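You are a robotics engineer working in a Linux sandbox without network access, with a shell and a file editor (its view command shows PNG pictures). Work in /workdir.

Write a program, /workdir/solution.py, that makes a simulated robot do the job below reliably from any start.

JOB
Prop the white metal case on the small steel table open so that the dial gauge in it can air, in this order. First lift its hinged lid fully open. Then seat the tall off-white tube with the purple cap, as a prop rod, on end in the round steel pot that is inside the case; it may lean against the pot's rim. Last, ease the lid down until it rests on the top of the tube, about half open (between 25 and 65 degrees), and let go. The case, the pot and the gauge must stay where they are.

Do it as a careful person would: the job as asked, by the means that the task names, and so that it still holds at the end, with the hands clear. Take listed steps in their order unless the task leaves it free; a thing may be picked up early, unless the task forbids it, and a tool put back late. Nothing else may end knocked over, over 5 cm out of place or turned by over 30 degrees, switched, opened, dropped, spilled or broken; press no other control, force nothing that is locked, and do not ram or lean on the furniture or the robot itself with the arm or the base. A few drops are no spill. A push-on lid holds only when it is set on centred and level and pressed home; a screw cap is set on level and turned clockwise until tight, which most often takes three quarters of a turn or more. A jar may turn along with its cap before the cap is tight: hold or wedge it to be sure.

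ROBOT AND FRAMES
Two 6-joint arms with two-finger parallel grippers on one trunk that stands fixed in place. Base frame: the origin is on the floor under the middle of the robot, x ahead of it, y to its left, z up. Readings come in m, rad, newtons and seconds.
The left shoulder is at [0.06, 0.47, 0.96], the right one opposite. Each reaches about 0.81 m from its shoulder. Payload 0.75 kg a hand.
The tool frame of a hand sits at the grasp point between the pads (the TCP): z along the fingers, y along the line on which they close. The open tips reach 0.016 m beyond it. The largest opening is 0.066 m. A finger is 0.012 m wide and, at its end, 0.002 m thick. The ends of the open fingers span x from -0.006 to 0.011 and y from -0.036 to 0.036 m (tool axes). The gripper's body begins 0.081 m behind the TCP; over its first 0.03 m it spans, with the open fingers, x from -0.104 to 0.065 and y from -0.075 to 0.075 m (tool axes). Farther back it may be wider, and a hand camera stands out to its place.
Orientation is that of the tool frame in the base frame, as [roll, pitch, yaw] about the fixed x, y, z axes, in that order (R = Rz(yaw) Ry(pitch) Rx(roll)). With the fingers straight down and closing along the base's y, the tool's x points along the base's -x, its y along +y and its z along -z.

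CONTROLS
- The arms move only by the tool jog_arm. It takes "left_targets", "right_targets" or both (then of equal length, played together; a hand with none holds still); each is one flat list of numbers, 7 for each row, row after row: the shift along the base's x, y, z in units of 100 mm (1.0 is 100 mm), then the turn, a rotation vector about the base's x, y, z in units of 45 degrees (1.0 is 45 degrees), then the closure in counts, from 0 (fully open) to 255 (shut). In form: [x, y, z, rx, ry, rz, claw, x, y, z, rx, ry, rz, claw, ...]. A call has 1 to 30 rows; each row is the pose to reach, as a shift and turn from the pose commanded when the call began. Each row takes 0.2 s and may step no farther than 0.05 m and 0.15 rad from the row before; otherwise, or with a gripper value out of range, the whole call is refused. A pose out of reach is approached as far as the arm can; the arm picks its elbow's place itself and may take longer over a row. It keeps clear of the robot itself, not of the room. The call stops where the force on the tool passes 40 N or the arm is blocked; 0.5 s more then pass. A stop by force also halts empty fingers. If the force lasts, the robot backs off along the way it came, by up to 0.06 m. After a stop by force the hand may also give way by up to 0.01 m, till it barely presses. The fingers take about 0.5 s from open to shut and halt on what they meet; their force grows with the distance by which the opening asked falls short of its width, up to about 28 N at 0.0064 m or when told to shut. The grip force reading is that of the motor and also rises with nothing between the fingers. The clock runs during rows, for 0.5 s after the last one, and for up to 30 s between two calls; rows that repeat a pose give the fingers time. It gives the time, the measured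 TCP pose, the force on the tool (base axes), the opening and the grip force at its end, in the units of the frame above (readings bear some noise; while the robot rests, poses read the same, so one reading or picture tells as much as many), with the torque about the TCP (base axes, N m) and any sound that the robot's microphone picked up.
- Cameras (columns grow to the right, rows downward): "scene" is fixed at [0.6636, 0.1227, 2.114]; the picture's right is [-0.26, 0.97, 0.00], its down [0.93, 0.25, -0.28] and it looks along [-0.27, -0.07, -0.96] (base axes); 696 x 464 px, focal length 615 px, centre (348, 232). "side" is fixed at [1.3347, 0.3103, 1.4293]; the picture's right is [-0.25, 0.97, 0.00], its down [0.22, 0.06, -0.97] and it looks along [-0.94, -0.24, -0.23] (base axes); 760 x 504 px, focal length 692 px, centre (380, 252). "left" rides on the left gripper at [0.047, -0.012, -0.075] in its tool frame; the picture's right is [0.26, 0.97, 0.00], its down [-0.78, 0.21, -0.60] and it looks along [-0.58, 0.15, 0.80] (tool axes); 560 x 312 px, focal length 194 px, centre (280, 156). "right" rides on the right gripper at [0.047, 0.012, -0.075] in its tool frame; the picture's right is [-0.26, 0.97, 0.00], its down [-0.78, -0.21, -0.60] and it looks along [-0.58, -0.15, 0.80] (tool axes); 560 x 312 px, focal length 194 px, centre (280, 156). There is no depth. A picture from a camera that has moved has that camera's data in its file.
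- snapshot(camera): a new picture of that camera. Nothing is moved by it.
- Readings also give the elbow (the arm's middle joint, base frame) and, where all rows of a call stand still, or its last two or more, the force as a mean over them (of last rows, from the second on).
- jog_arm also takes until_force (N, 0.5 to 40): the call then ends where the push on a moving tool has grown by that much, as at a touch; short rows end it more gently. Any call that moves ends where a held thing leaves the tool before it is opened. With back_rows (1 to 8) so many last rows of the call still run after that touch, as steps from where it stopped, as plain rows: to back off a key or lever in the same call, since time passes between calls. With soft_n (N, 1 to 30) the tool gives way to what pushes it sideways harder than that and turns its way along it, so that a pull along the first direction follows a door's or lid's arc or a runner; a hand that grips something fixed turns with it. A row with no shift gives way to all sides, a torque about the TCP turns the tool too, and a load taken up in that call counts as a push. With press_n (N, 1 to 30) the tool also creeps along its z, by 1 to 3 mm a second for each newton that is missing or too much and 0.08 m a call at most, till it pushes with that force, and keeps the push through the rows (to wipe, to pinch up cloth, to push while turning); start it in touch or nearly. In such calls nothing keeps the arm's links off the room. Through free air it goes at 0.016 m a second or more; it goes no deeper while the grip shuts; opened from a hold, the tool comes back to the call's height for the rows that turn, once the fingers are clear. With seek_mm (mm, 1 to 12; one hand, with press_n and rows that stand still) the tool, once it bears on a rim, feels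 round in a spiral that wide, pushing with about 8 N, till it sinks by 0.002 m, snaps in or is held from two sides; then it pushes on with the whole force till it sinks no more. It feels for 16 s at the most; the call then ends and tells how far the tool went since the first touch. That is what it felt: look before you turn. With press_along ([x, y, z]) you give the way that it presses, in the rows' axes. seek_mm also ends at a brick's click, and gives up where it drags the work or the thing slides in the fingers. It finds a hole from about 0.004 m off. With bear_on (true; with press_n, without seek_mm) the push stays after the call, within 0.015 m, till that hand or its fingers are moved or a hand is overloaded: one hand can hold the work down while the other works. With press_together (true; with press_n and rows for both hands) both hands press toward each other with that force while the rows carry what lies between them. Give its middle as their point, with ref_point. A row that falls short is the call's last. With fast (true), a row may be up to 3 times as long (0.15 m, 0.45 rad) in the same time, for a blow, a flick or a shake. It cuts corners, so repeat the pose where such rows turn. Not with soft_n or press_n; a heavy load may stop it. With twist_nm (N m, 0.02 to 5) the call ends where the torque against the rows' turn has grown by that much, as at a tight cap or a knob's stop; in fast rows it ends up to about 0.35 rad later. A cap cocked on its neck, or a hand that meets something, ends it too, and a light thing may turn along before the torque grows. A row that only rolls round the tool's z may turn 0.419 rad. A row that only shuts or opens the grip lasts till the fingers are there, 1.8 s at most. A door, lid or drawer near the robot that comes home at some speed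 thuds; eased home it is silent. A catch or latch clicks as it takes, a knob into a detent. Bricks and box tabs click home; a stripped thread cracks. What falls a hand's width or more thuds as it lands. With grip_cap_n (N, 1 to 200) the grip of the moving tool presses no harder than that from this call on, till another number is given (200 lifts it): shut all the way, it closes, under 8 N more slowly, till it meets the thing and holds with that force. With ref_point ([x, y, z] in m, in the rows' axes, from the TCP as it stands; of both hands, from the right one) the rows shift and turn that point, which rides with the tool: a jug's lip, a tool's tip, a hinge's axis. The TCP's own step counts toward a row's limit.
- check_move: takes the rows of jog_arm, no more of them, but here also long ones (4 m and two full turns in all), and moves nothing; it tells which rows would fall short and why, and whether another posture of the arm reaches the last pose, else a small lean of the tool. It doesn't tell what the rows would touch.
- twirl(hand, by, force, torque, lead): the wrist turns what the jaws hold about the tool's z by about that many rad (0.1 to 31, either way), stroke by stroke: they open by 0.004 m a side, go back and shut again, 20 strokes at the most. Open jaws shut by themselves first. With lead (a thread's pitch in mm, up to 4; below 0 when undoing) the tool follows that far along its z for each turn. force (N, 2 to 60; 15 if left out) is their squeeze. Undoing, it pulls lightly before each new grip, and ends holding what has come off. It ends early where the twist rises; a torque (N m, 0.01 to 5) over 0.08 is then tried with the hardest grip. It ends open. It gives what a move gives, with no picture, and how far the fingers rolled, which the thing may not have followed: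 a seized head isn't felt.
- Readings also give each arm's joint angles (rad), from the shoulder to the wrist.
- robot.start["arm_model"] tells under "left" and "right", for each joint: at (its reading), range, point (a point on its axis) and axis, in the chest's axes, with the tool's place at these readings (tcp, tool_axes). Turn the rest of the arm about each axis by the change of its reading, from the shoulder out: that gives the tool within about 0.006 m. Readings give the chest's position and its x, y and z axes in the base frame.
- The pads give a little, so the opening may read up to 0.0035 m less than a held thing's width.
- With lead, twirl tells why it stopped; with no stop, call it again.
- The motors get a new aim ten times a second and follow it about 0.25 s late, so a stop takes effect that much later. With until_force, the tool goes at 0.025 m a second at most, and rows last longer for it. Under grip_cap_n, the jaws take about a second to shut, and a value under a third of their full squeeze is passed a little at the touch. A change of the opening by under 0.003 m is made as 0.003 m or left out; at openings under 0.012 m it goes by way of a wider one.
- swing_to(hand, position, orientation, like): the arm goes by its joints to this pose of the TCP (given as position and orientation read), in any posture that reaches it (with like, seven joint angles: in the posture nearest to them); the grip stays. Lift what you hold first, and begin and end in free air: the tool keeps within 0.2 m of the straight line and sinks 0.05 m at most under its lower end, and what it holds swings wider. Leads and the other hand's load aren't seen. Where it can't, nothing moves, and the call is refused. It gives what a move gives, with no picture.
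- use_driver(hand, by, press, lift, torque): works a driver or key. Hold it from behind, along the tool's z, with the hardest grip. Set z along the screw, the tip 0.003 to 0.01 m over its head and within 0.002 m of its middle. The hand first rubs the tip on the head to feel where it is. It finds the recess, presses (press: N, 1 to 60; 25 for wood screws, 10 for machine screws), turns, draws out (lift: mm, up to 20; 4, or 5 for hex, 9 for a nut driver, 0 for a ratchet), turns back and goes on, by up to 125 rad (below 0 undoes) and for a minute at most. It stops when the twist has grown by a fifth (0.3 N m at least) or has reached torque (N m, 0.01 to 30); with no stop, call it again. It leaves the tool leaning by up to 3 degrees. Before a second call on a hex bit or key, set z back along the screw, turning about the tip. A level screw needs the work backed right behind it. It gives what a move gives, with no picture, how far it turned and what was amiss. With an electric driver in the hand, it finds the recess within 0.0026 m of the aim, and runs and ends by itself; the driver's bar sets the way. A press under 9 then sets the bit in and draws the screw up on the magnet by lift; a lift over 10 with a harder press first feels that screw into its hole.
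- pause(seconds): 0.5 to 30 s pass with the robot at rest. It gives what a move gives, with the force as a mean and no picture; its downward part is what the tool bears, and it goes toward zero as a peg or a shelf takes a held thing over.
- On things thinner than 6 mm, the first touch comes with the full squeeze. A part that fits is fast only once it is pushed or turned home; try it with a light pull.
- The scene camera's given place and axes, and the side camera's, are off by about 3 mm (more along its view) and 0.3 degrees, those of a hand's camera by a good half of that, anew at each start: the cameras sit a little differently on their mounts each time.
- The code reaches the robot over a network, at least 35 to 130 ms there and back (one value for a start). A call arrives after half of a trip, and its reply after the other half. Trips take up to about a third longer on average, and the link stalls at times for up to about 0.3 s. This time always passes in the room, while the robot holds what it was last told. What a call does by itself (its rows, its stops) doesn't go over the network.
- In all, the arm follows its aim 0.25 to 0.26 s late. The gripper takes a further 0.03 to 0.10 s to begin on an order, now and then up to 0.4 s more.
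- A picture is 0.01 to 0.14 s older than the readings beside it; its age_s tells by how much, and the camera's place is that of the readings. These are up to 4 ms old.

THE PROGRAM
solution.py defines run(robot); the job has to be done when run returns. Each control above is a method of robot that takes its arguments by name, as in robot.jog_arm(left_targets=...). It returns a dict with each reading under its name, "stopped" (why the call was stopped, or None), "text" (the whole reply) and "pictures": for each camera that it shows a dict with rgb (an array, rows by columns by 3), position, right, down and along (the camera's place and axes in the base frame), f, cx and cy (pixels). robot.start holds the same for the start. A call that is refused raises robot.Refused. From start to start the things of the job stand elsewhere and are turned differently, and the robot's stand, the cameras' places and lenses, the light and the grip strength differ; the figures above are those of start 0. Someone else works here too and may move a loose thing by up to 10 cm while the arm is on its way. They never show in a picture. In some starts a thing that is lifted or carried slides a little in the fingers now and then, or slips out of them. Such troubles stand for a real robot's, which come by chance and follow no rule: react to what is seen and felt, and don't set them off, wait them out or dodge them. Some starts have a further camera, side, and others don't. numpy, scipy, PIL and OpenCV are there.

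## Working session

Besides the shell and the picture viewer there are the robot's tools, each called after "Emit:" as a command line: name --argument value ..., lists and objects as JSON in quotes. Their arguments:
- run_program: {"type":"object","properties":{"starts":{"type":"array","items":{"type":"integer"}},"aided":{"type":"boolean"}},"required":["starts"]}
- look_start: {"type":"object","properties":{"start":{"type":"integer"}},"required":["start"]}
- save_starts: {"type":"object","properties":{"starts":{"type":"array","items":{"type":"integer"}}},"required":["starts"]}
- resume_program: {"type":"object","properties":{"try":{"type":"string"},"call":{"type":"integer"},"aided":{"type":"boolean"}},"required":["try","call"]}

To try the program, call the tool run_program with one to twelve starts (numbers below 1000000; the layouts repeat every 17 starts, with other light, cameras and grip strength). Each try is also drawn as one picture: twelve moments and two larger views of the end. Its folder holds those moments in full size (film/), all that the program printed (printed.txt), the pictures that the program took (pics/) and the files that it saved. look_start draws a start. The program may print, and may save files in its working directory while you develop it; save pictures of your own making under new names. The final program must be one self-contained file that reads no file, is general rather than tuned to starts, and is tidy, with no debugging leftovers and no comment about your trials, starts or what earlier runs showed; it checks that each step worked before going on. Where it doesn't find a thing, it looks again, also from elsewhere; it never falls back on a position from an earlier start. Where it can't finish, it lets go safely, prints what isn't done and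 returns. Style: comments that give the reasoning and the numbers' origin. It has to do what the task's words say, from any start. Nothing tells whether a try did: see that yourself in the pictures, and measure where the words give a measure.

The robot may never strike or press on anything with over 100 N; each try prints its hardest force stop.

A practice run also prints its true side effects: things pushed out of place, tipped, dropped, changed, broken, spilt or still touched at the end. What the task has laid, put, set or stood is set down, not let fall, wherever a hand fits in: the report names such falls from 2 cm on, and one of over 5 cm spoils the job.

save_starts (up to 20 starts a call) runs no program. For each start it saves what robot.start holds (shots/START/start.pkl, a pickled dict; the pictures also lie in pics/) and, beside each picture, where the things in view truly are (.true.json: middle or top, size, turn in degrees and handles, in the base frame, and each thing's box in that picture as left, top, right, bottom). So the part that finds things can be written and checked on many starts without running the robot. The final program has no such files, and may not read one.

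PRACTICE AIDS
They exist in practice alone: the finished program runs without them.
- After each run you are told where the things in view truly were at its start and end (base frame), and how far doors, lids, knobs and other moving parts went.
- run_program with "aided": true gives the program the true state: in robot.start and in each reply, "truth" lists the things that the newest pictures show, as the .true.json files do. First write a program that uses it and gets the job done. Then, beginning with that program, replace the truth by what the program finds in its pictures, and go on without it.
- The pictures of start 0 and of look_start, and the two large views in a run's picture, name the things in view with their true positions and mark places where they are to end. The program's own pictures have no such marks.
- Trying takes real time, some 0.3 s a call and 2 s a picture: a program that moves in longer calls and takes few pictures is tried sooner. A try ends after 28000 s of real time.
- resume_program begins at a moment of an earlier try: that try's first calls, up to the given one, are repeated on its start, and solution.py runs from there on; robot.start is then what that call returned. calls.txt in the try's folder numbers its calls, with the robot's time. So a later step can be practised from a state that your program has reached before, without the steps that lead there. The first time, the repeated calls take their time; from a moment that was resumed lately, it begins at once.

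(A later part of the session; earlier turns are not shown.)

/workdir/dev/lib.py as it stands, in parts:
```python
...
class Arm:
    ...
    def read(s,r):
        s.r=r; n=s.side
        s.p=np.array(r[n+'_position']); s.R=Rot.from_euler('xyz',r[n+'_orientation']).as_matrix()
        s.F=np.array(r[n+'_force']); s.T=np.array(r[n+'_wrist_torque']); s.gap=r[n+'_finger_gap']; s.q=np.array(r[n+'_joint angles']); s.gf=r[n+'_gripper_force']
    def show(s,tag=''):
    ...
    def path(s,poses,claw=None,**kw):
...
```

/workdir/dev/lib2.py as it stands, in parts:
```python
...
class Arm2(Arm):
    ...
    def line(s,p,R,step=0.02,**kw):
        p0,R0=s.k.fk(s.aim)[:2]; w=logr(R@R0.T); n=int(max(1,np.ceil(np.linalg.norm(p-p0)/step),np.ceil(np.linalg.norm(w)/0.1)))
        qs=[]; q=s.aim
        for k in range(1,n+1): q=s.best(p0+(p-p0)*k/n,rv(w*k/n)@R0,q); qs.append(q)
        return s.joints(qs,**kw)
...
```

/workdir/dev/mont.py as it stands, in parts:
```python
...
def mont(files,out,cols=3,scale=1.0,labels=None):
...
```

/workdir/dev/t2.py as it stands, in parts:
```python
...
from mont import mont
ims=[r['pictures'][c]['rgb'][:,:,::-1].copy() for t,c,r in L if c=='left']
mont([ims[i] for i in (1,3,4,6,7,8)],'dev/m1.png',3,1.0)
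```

View /workdir/dev/m1.png

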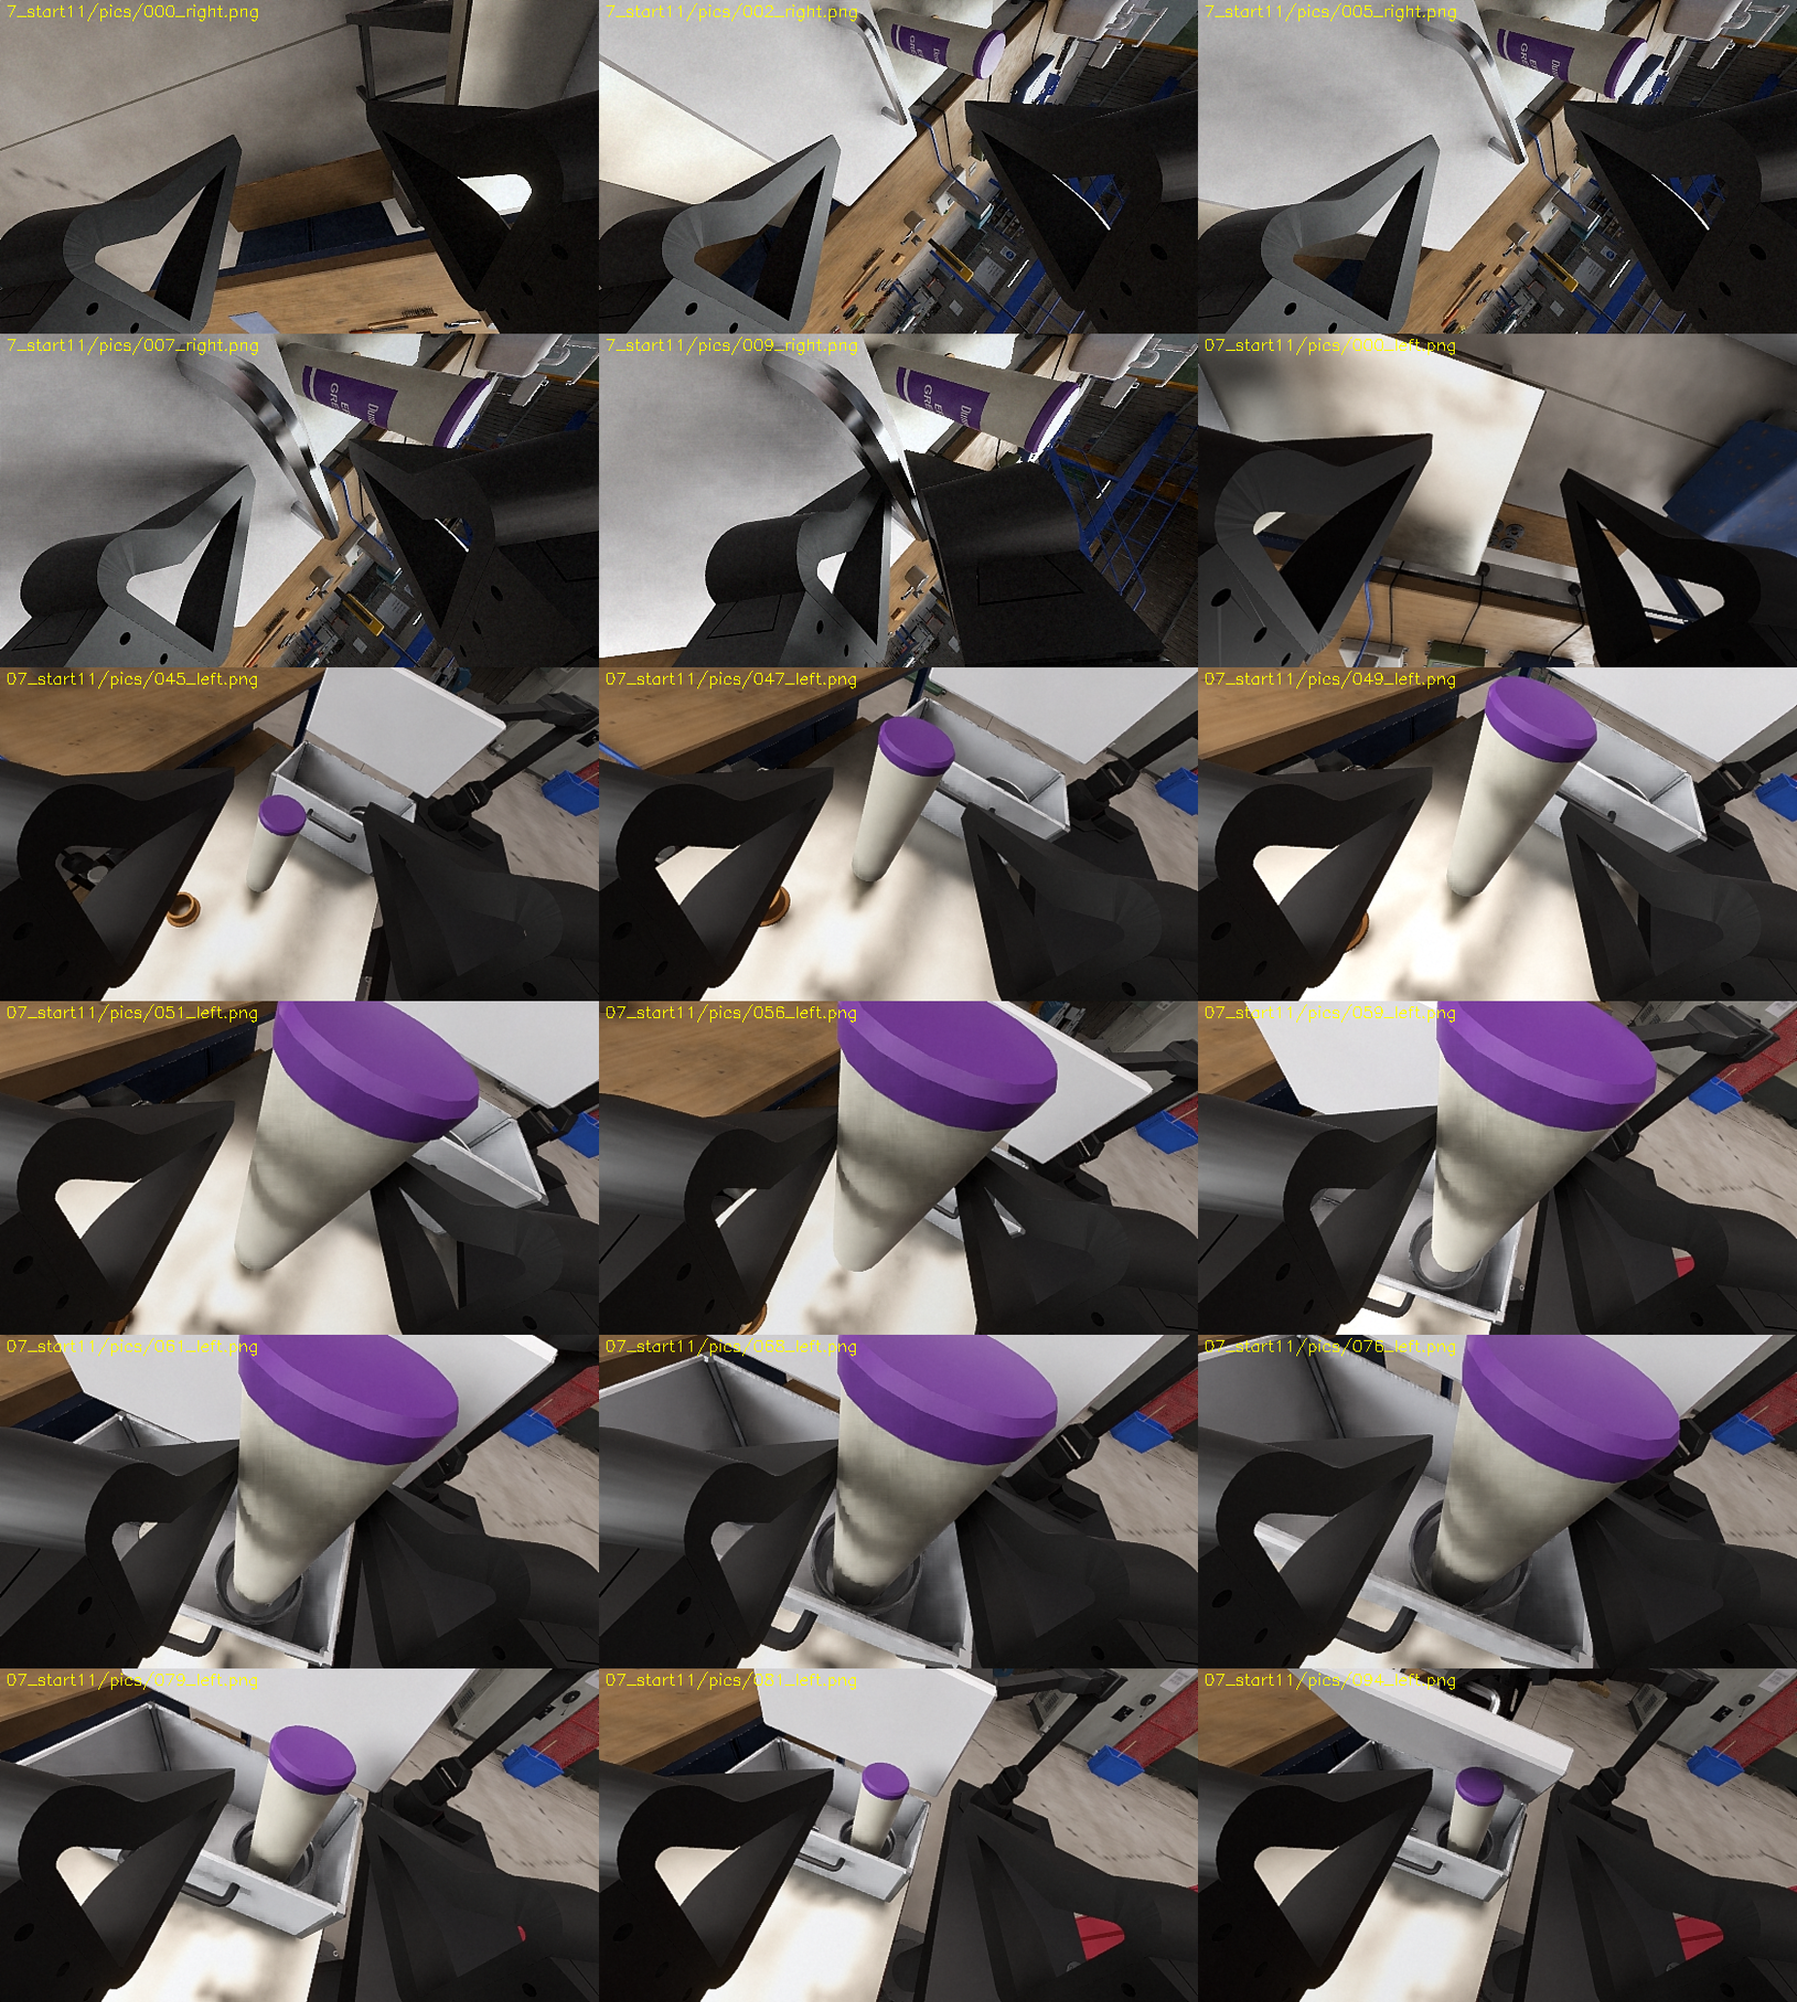

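```bash
cd /workdir; python - <<'E'
import cv2,sys
sys.path.insert(0,'dev'); from mont import mont
a=cv2.imread('shots/9/pics/000_side.png')[290:504,30:350]
b=cv2.imread('shots/13/pics/000_side.png')[290:504,340:660]
c=cv2.imread('shots/0/pics/000_side.png')[290:504,160:480]
import glob
print(sorted(glob.glob('runs/007_start11/pics/*side.png')))
d=cv2.imread('runs/007_start11/pics/057_scene.png')[190:404,240:560]
mont([a,b,c,d],'dev/m1.png',2,2.6)
E
```

```text
['runs/007_start11/pics/000_side.png', 'runs/007_start11/pics/042_side.png', 'runs/007_start11/pics/115_side.png']
```

View /workdir/dev/m1.png

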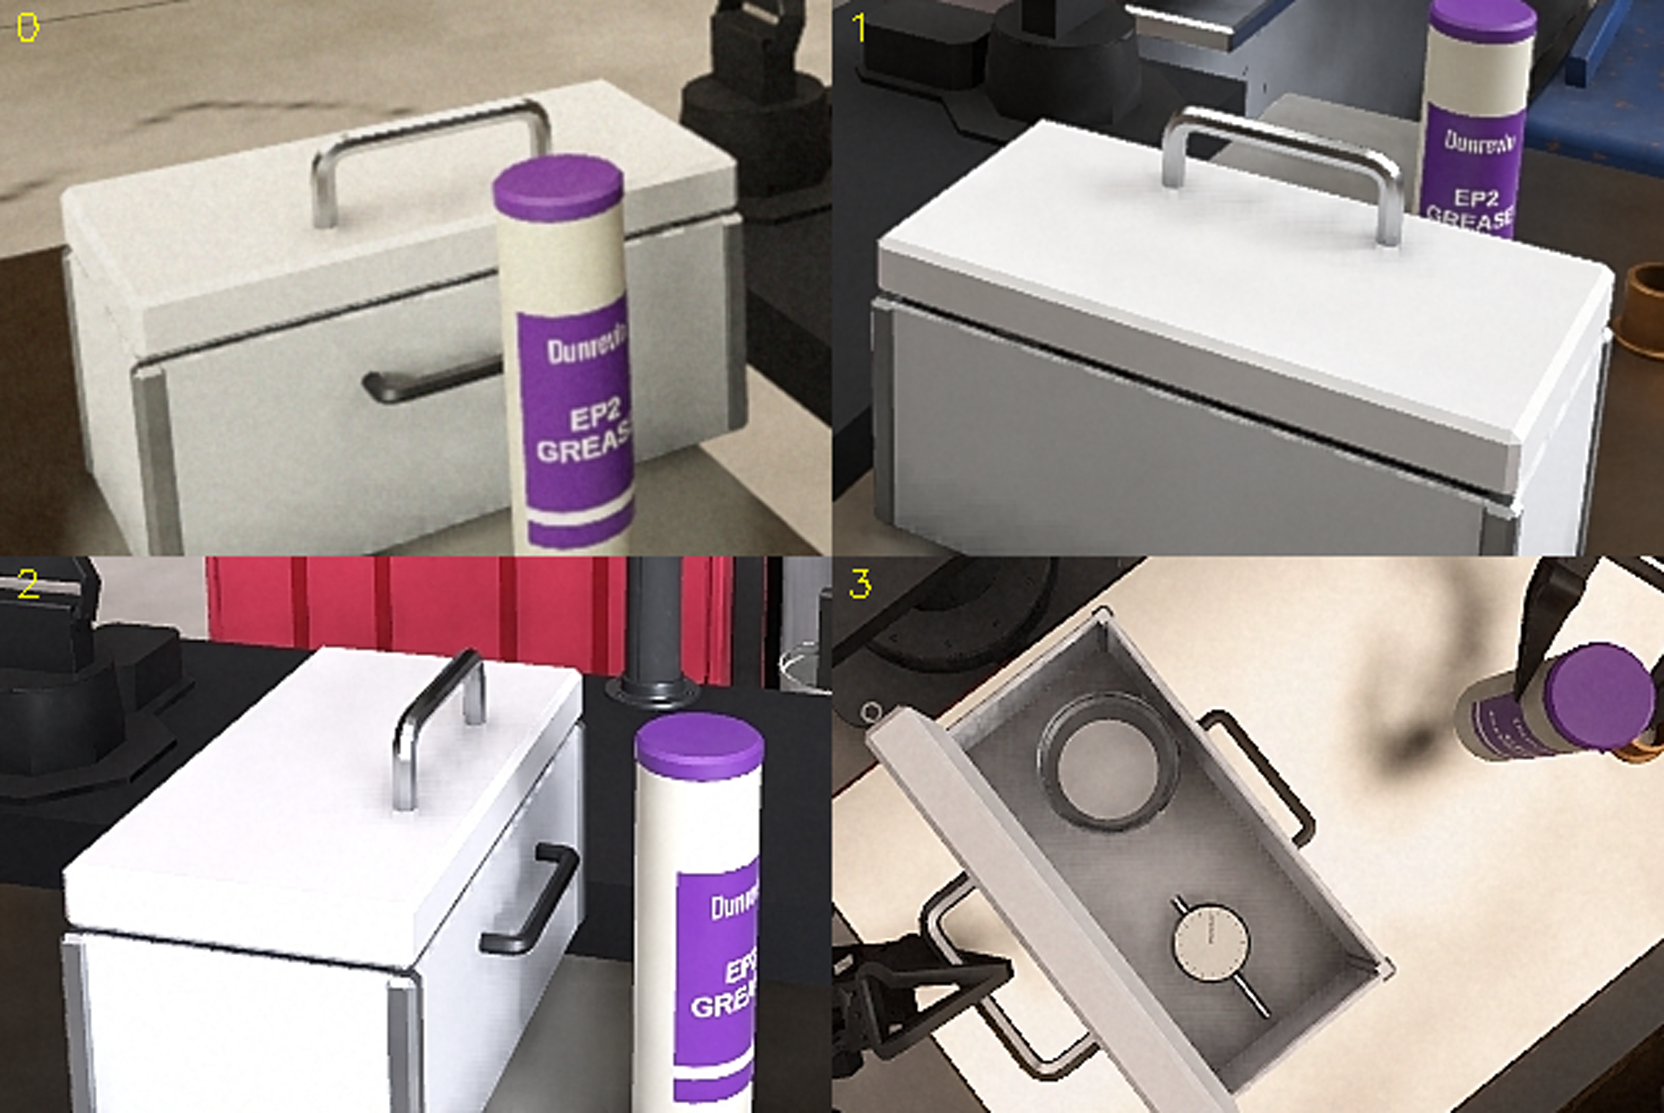

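```bash
cd /workdir; python - <<'E'
import cv2,sys,pickle,numpy as np
sys.path.insert(0,'dev'); from mont import mont
L=pickle.load(open('runs/007_start11/log.pkl','rb'))
ims=[]
for i in (0,2,3):
    t,c,r=L[i]; print(r[c+'_finger_gap'])
    im=r['pictures'][c]['rgb'][...,::-1]; im=(255*(im/255.)**0.6).astype(np.uint8)
    im=cv2.resize(im,None,fx=2,fy=2,interpolation=cv2.INTER_CUBIC)
    for x in range(0,560,40): cv2.line(im,(2*x,0),(2*x,624),(0,200,0),1); cv2.putText(im,str(x),(2*x+2,40),0,0.45,(0,0,255),1)
    for y in range(0,312,40): cv2.line(im,(0,2*y),(1120,2*y),(0,200,0),1); cv2.putText(im,str(y),(2,2*y-2),0,0.45,(0,0,255),1)
    ims.append(im)
mont([ims[0],ims[2]],'dev/m1.png',1,1)
for s in range(17):
    st=pickle.load(open(f'shots/{s}/start.pkl','rb')); print(s,[(c,st['pictures'][c]['rgb'].shape[:2],st['pictures'][c]['f']) for c in ('left','right')]) if s<5 else 0
E
```

```text
Traceback (most recent call last):
  File "<stdin>", line 6, in <module>
KeyError: 'right_finger_gap'
```

View /workdir/dev/m1.png

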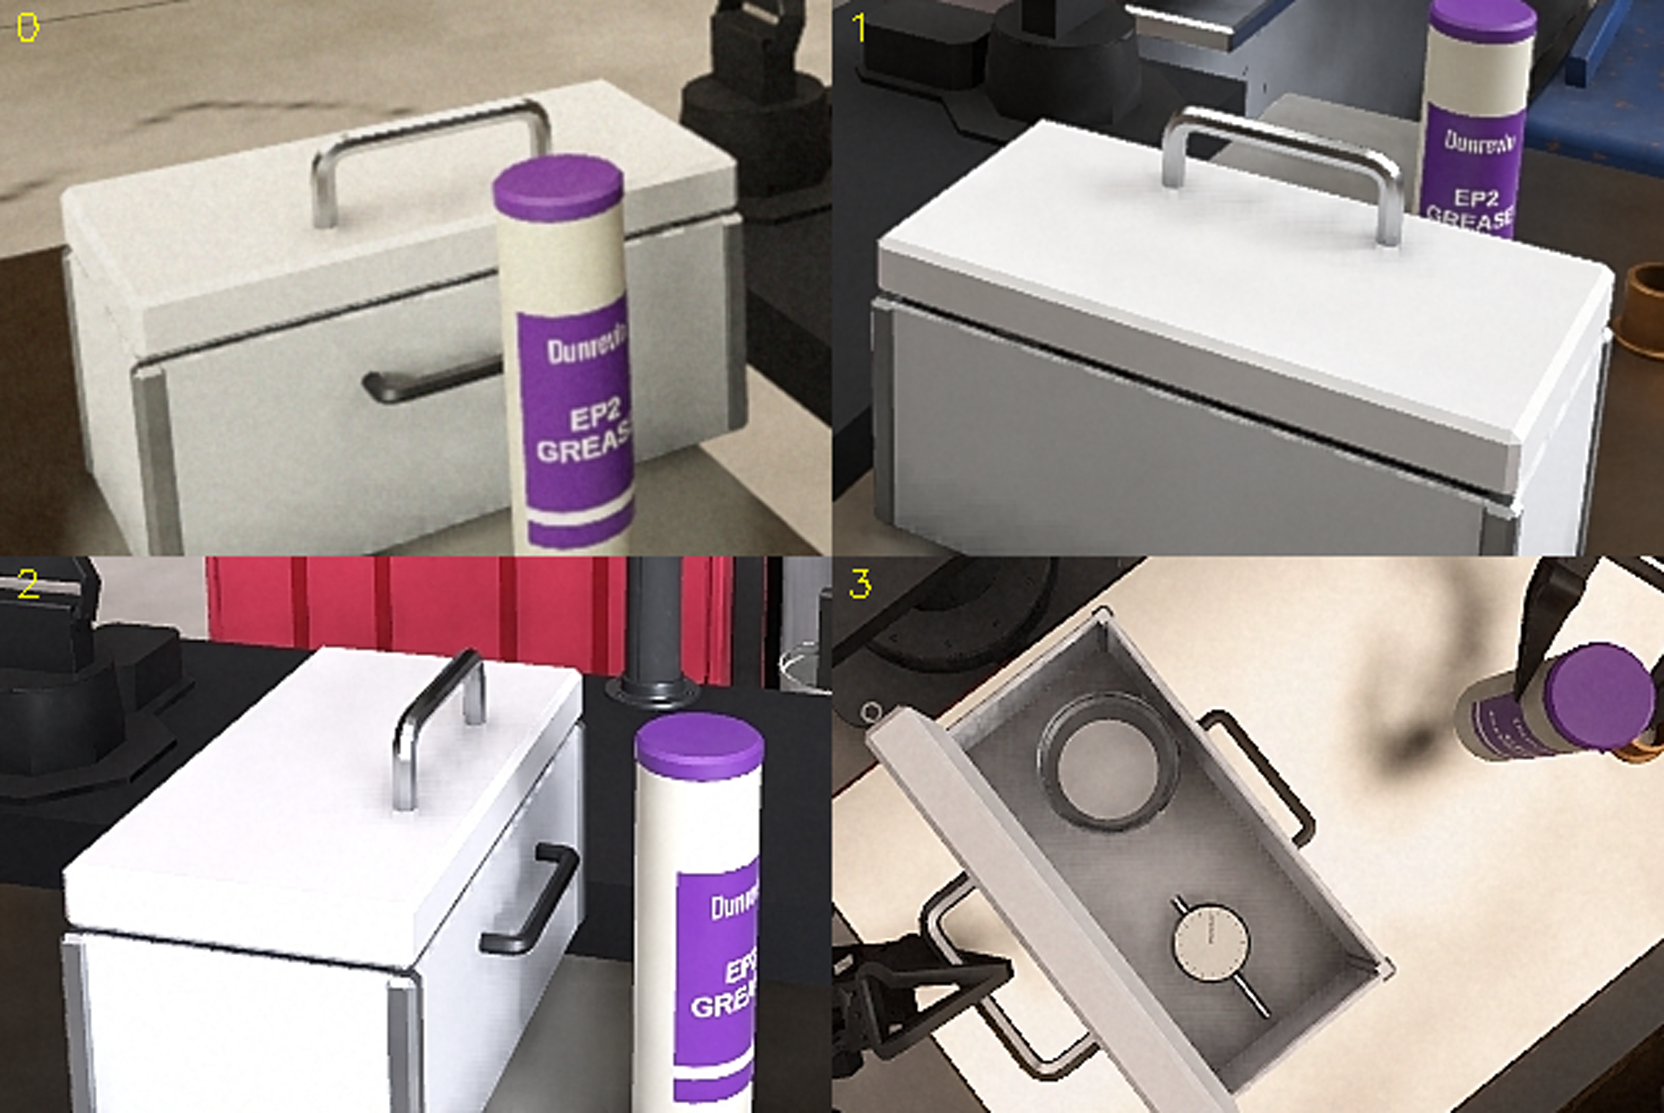

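```bash
cd /workdir; python - <<'E'
import cv2,sys,pickle,numpy as np
sys.path.insert(0,'dev'); from mont import mont
L=pickle.load(open('runs/007_start11/log.pkl','rb'))
print(L[0][2].keys(), L[0][2]['text'][:300])
ims=[]
for i in (0,2,3):
    t,c,r=L[i]
    im=r['pictures'][c]['rgb'][...,::-1]; im=(255*(im/255.)**0.6).astype(np.uint8)
    im=cv2.resize(im,None,fx=2,fy=2,interpolation=cv2.INTER_CUBIC)
    for x in range(0,560,40): cv2.line(im,(2*x,0),(2*x,624),(0,200,0),1); cv2.putText(im,str(x),(2*x+2,40),0,0.45,(0,0,255),1)
    for y in range(0,312,40): cv2.line(im,(0,2*y),(1120,2*y),(0,200,0),1); cv2.putText(im,str(y),(2,2*y-2),0,0.45,(0,0,255),1)
    ims.append(im)
mont([ims[0],ims[2]],'dev/m1.png',1,1)
for s in range(17):
    st=pickle.load(open(f'shots/{s}/start.pkl','rb')); print(s,[(c,st['pictures'][c]['rgb'].shape[:2],st['pictures'][c]['f']) for c in ('left','right')]) if s<5 else 0
E
```

```text
dict_keys(['stopped', 'text', 'taken', 'truth', 'pictures']) taken
0 [('left', (312, 560), 193.9), ('right', (312, 560), 193.9)]
1 [('left', (312, 560), 193.9), ('right', (312, 560), 193.9)]
2 [('left', (312, 560), 193.9), ('right', (312, 560), 193.9)]
3 [('left', (312, 560), 193.9), ('right', (312, 560), 193.9)]
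4 [('left', (312, 560), 193.9), ('right', (312, 560), 193.9)]
```

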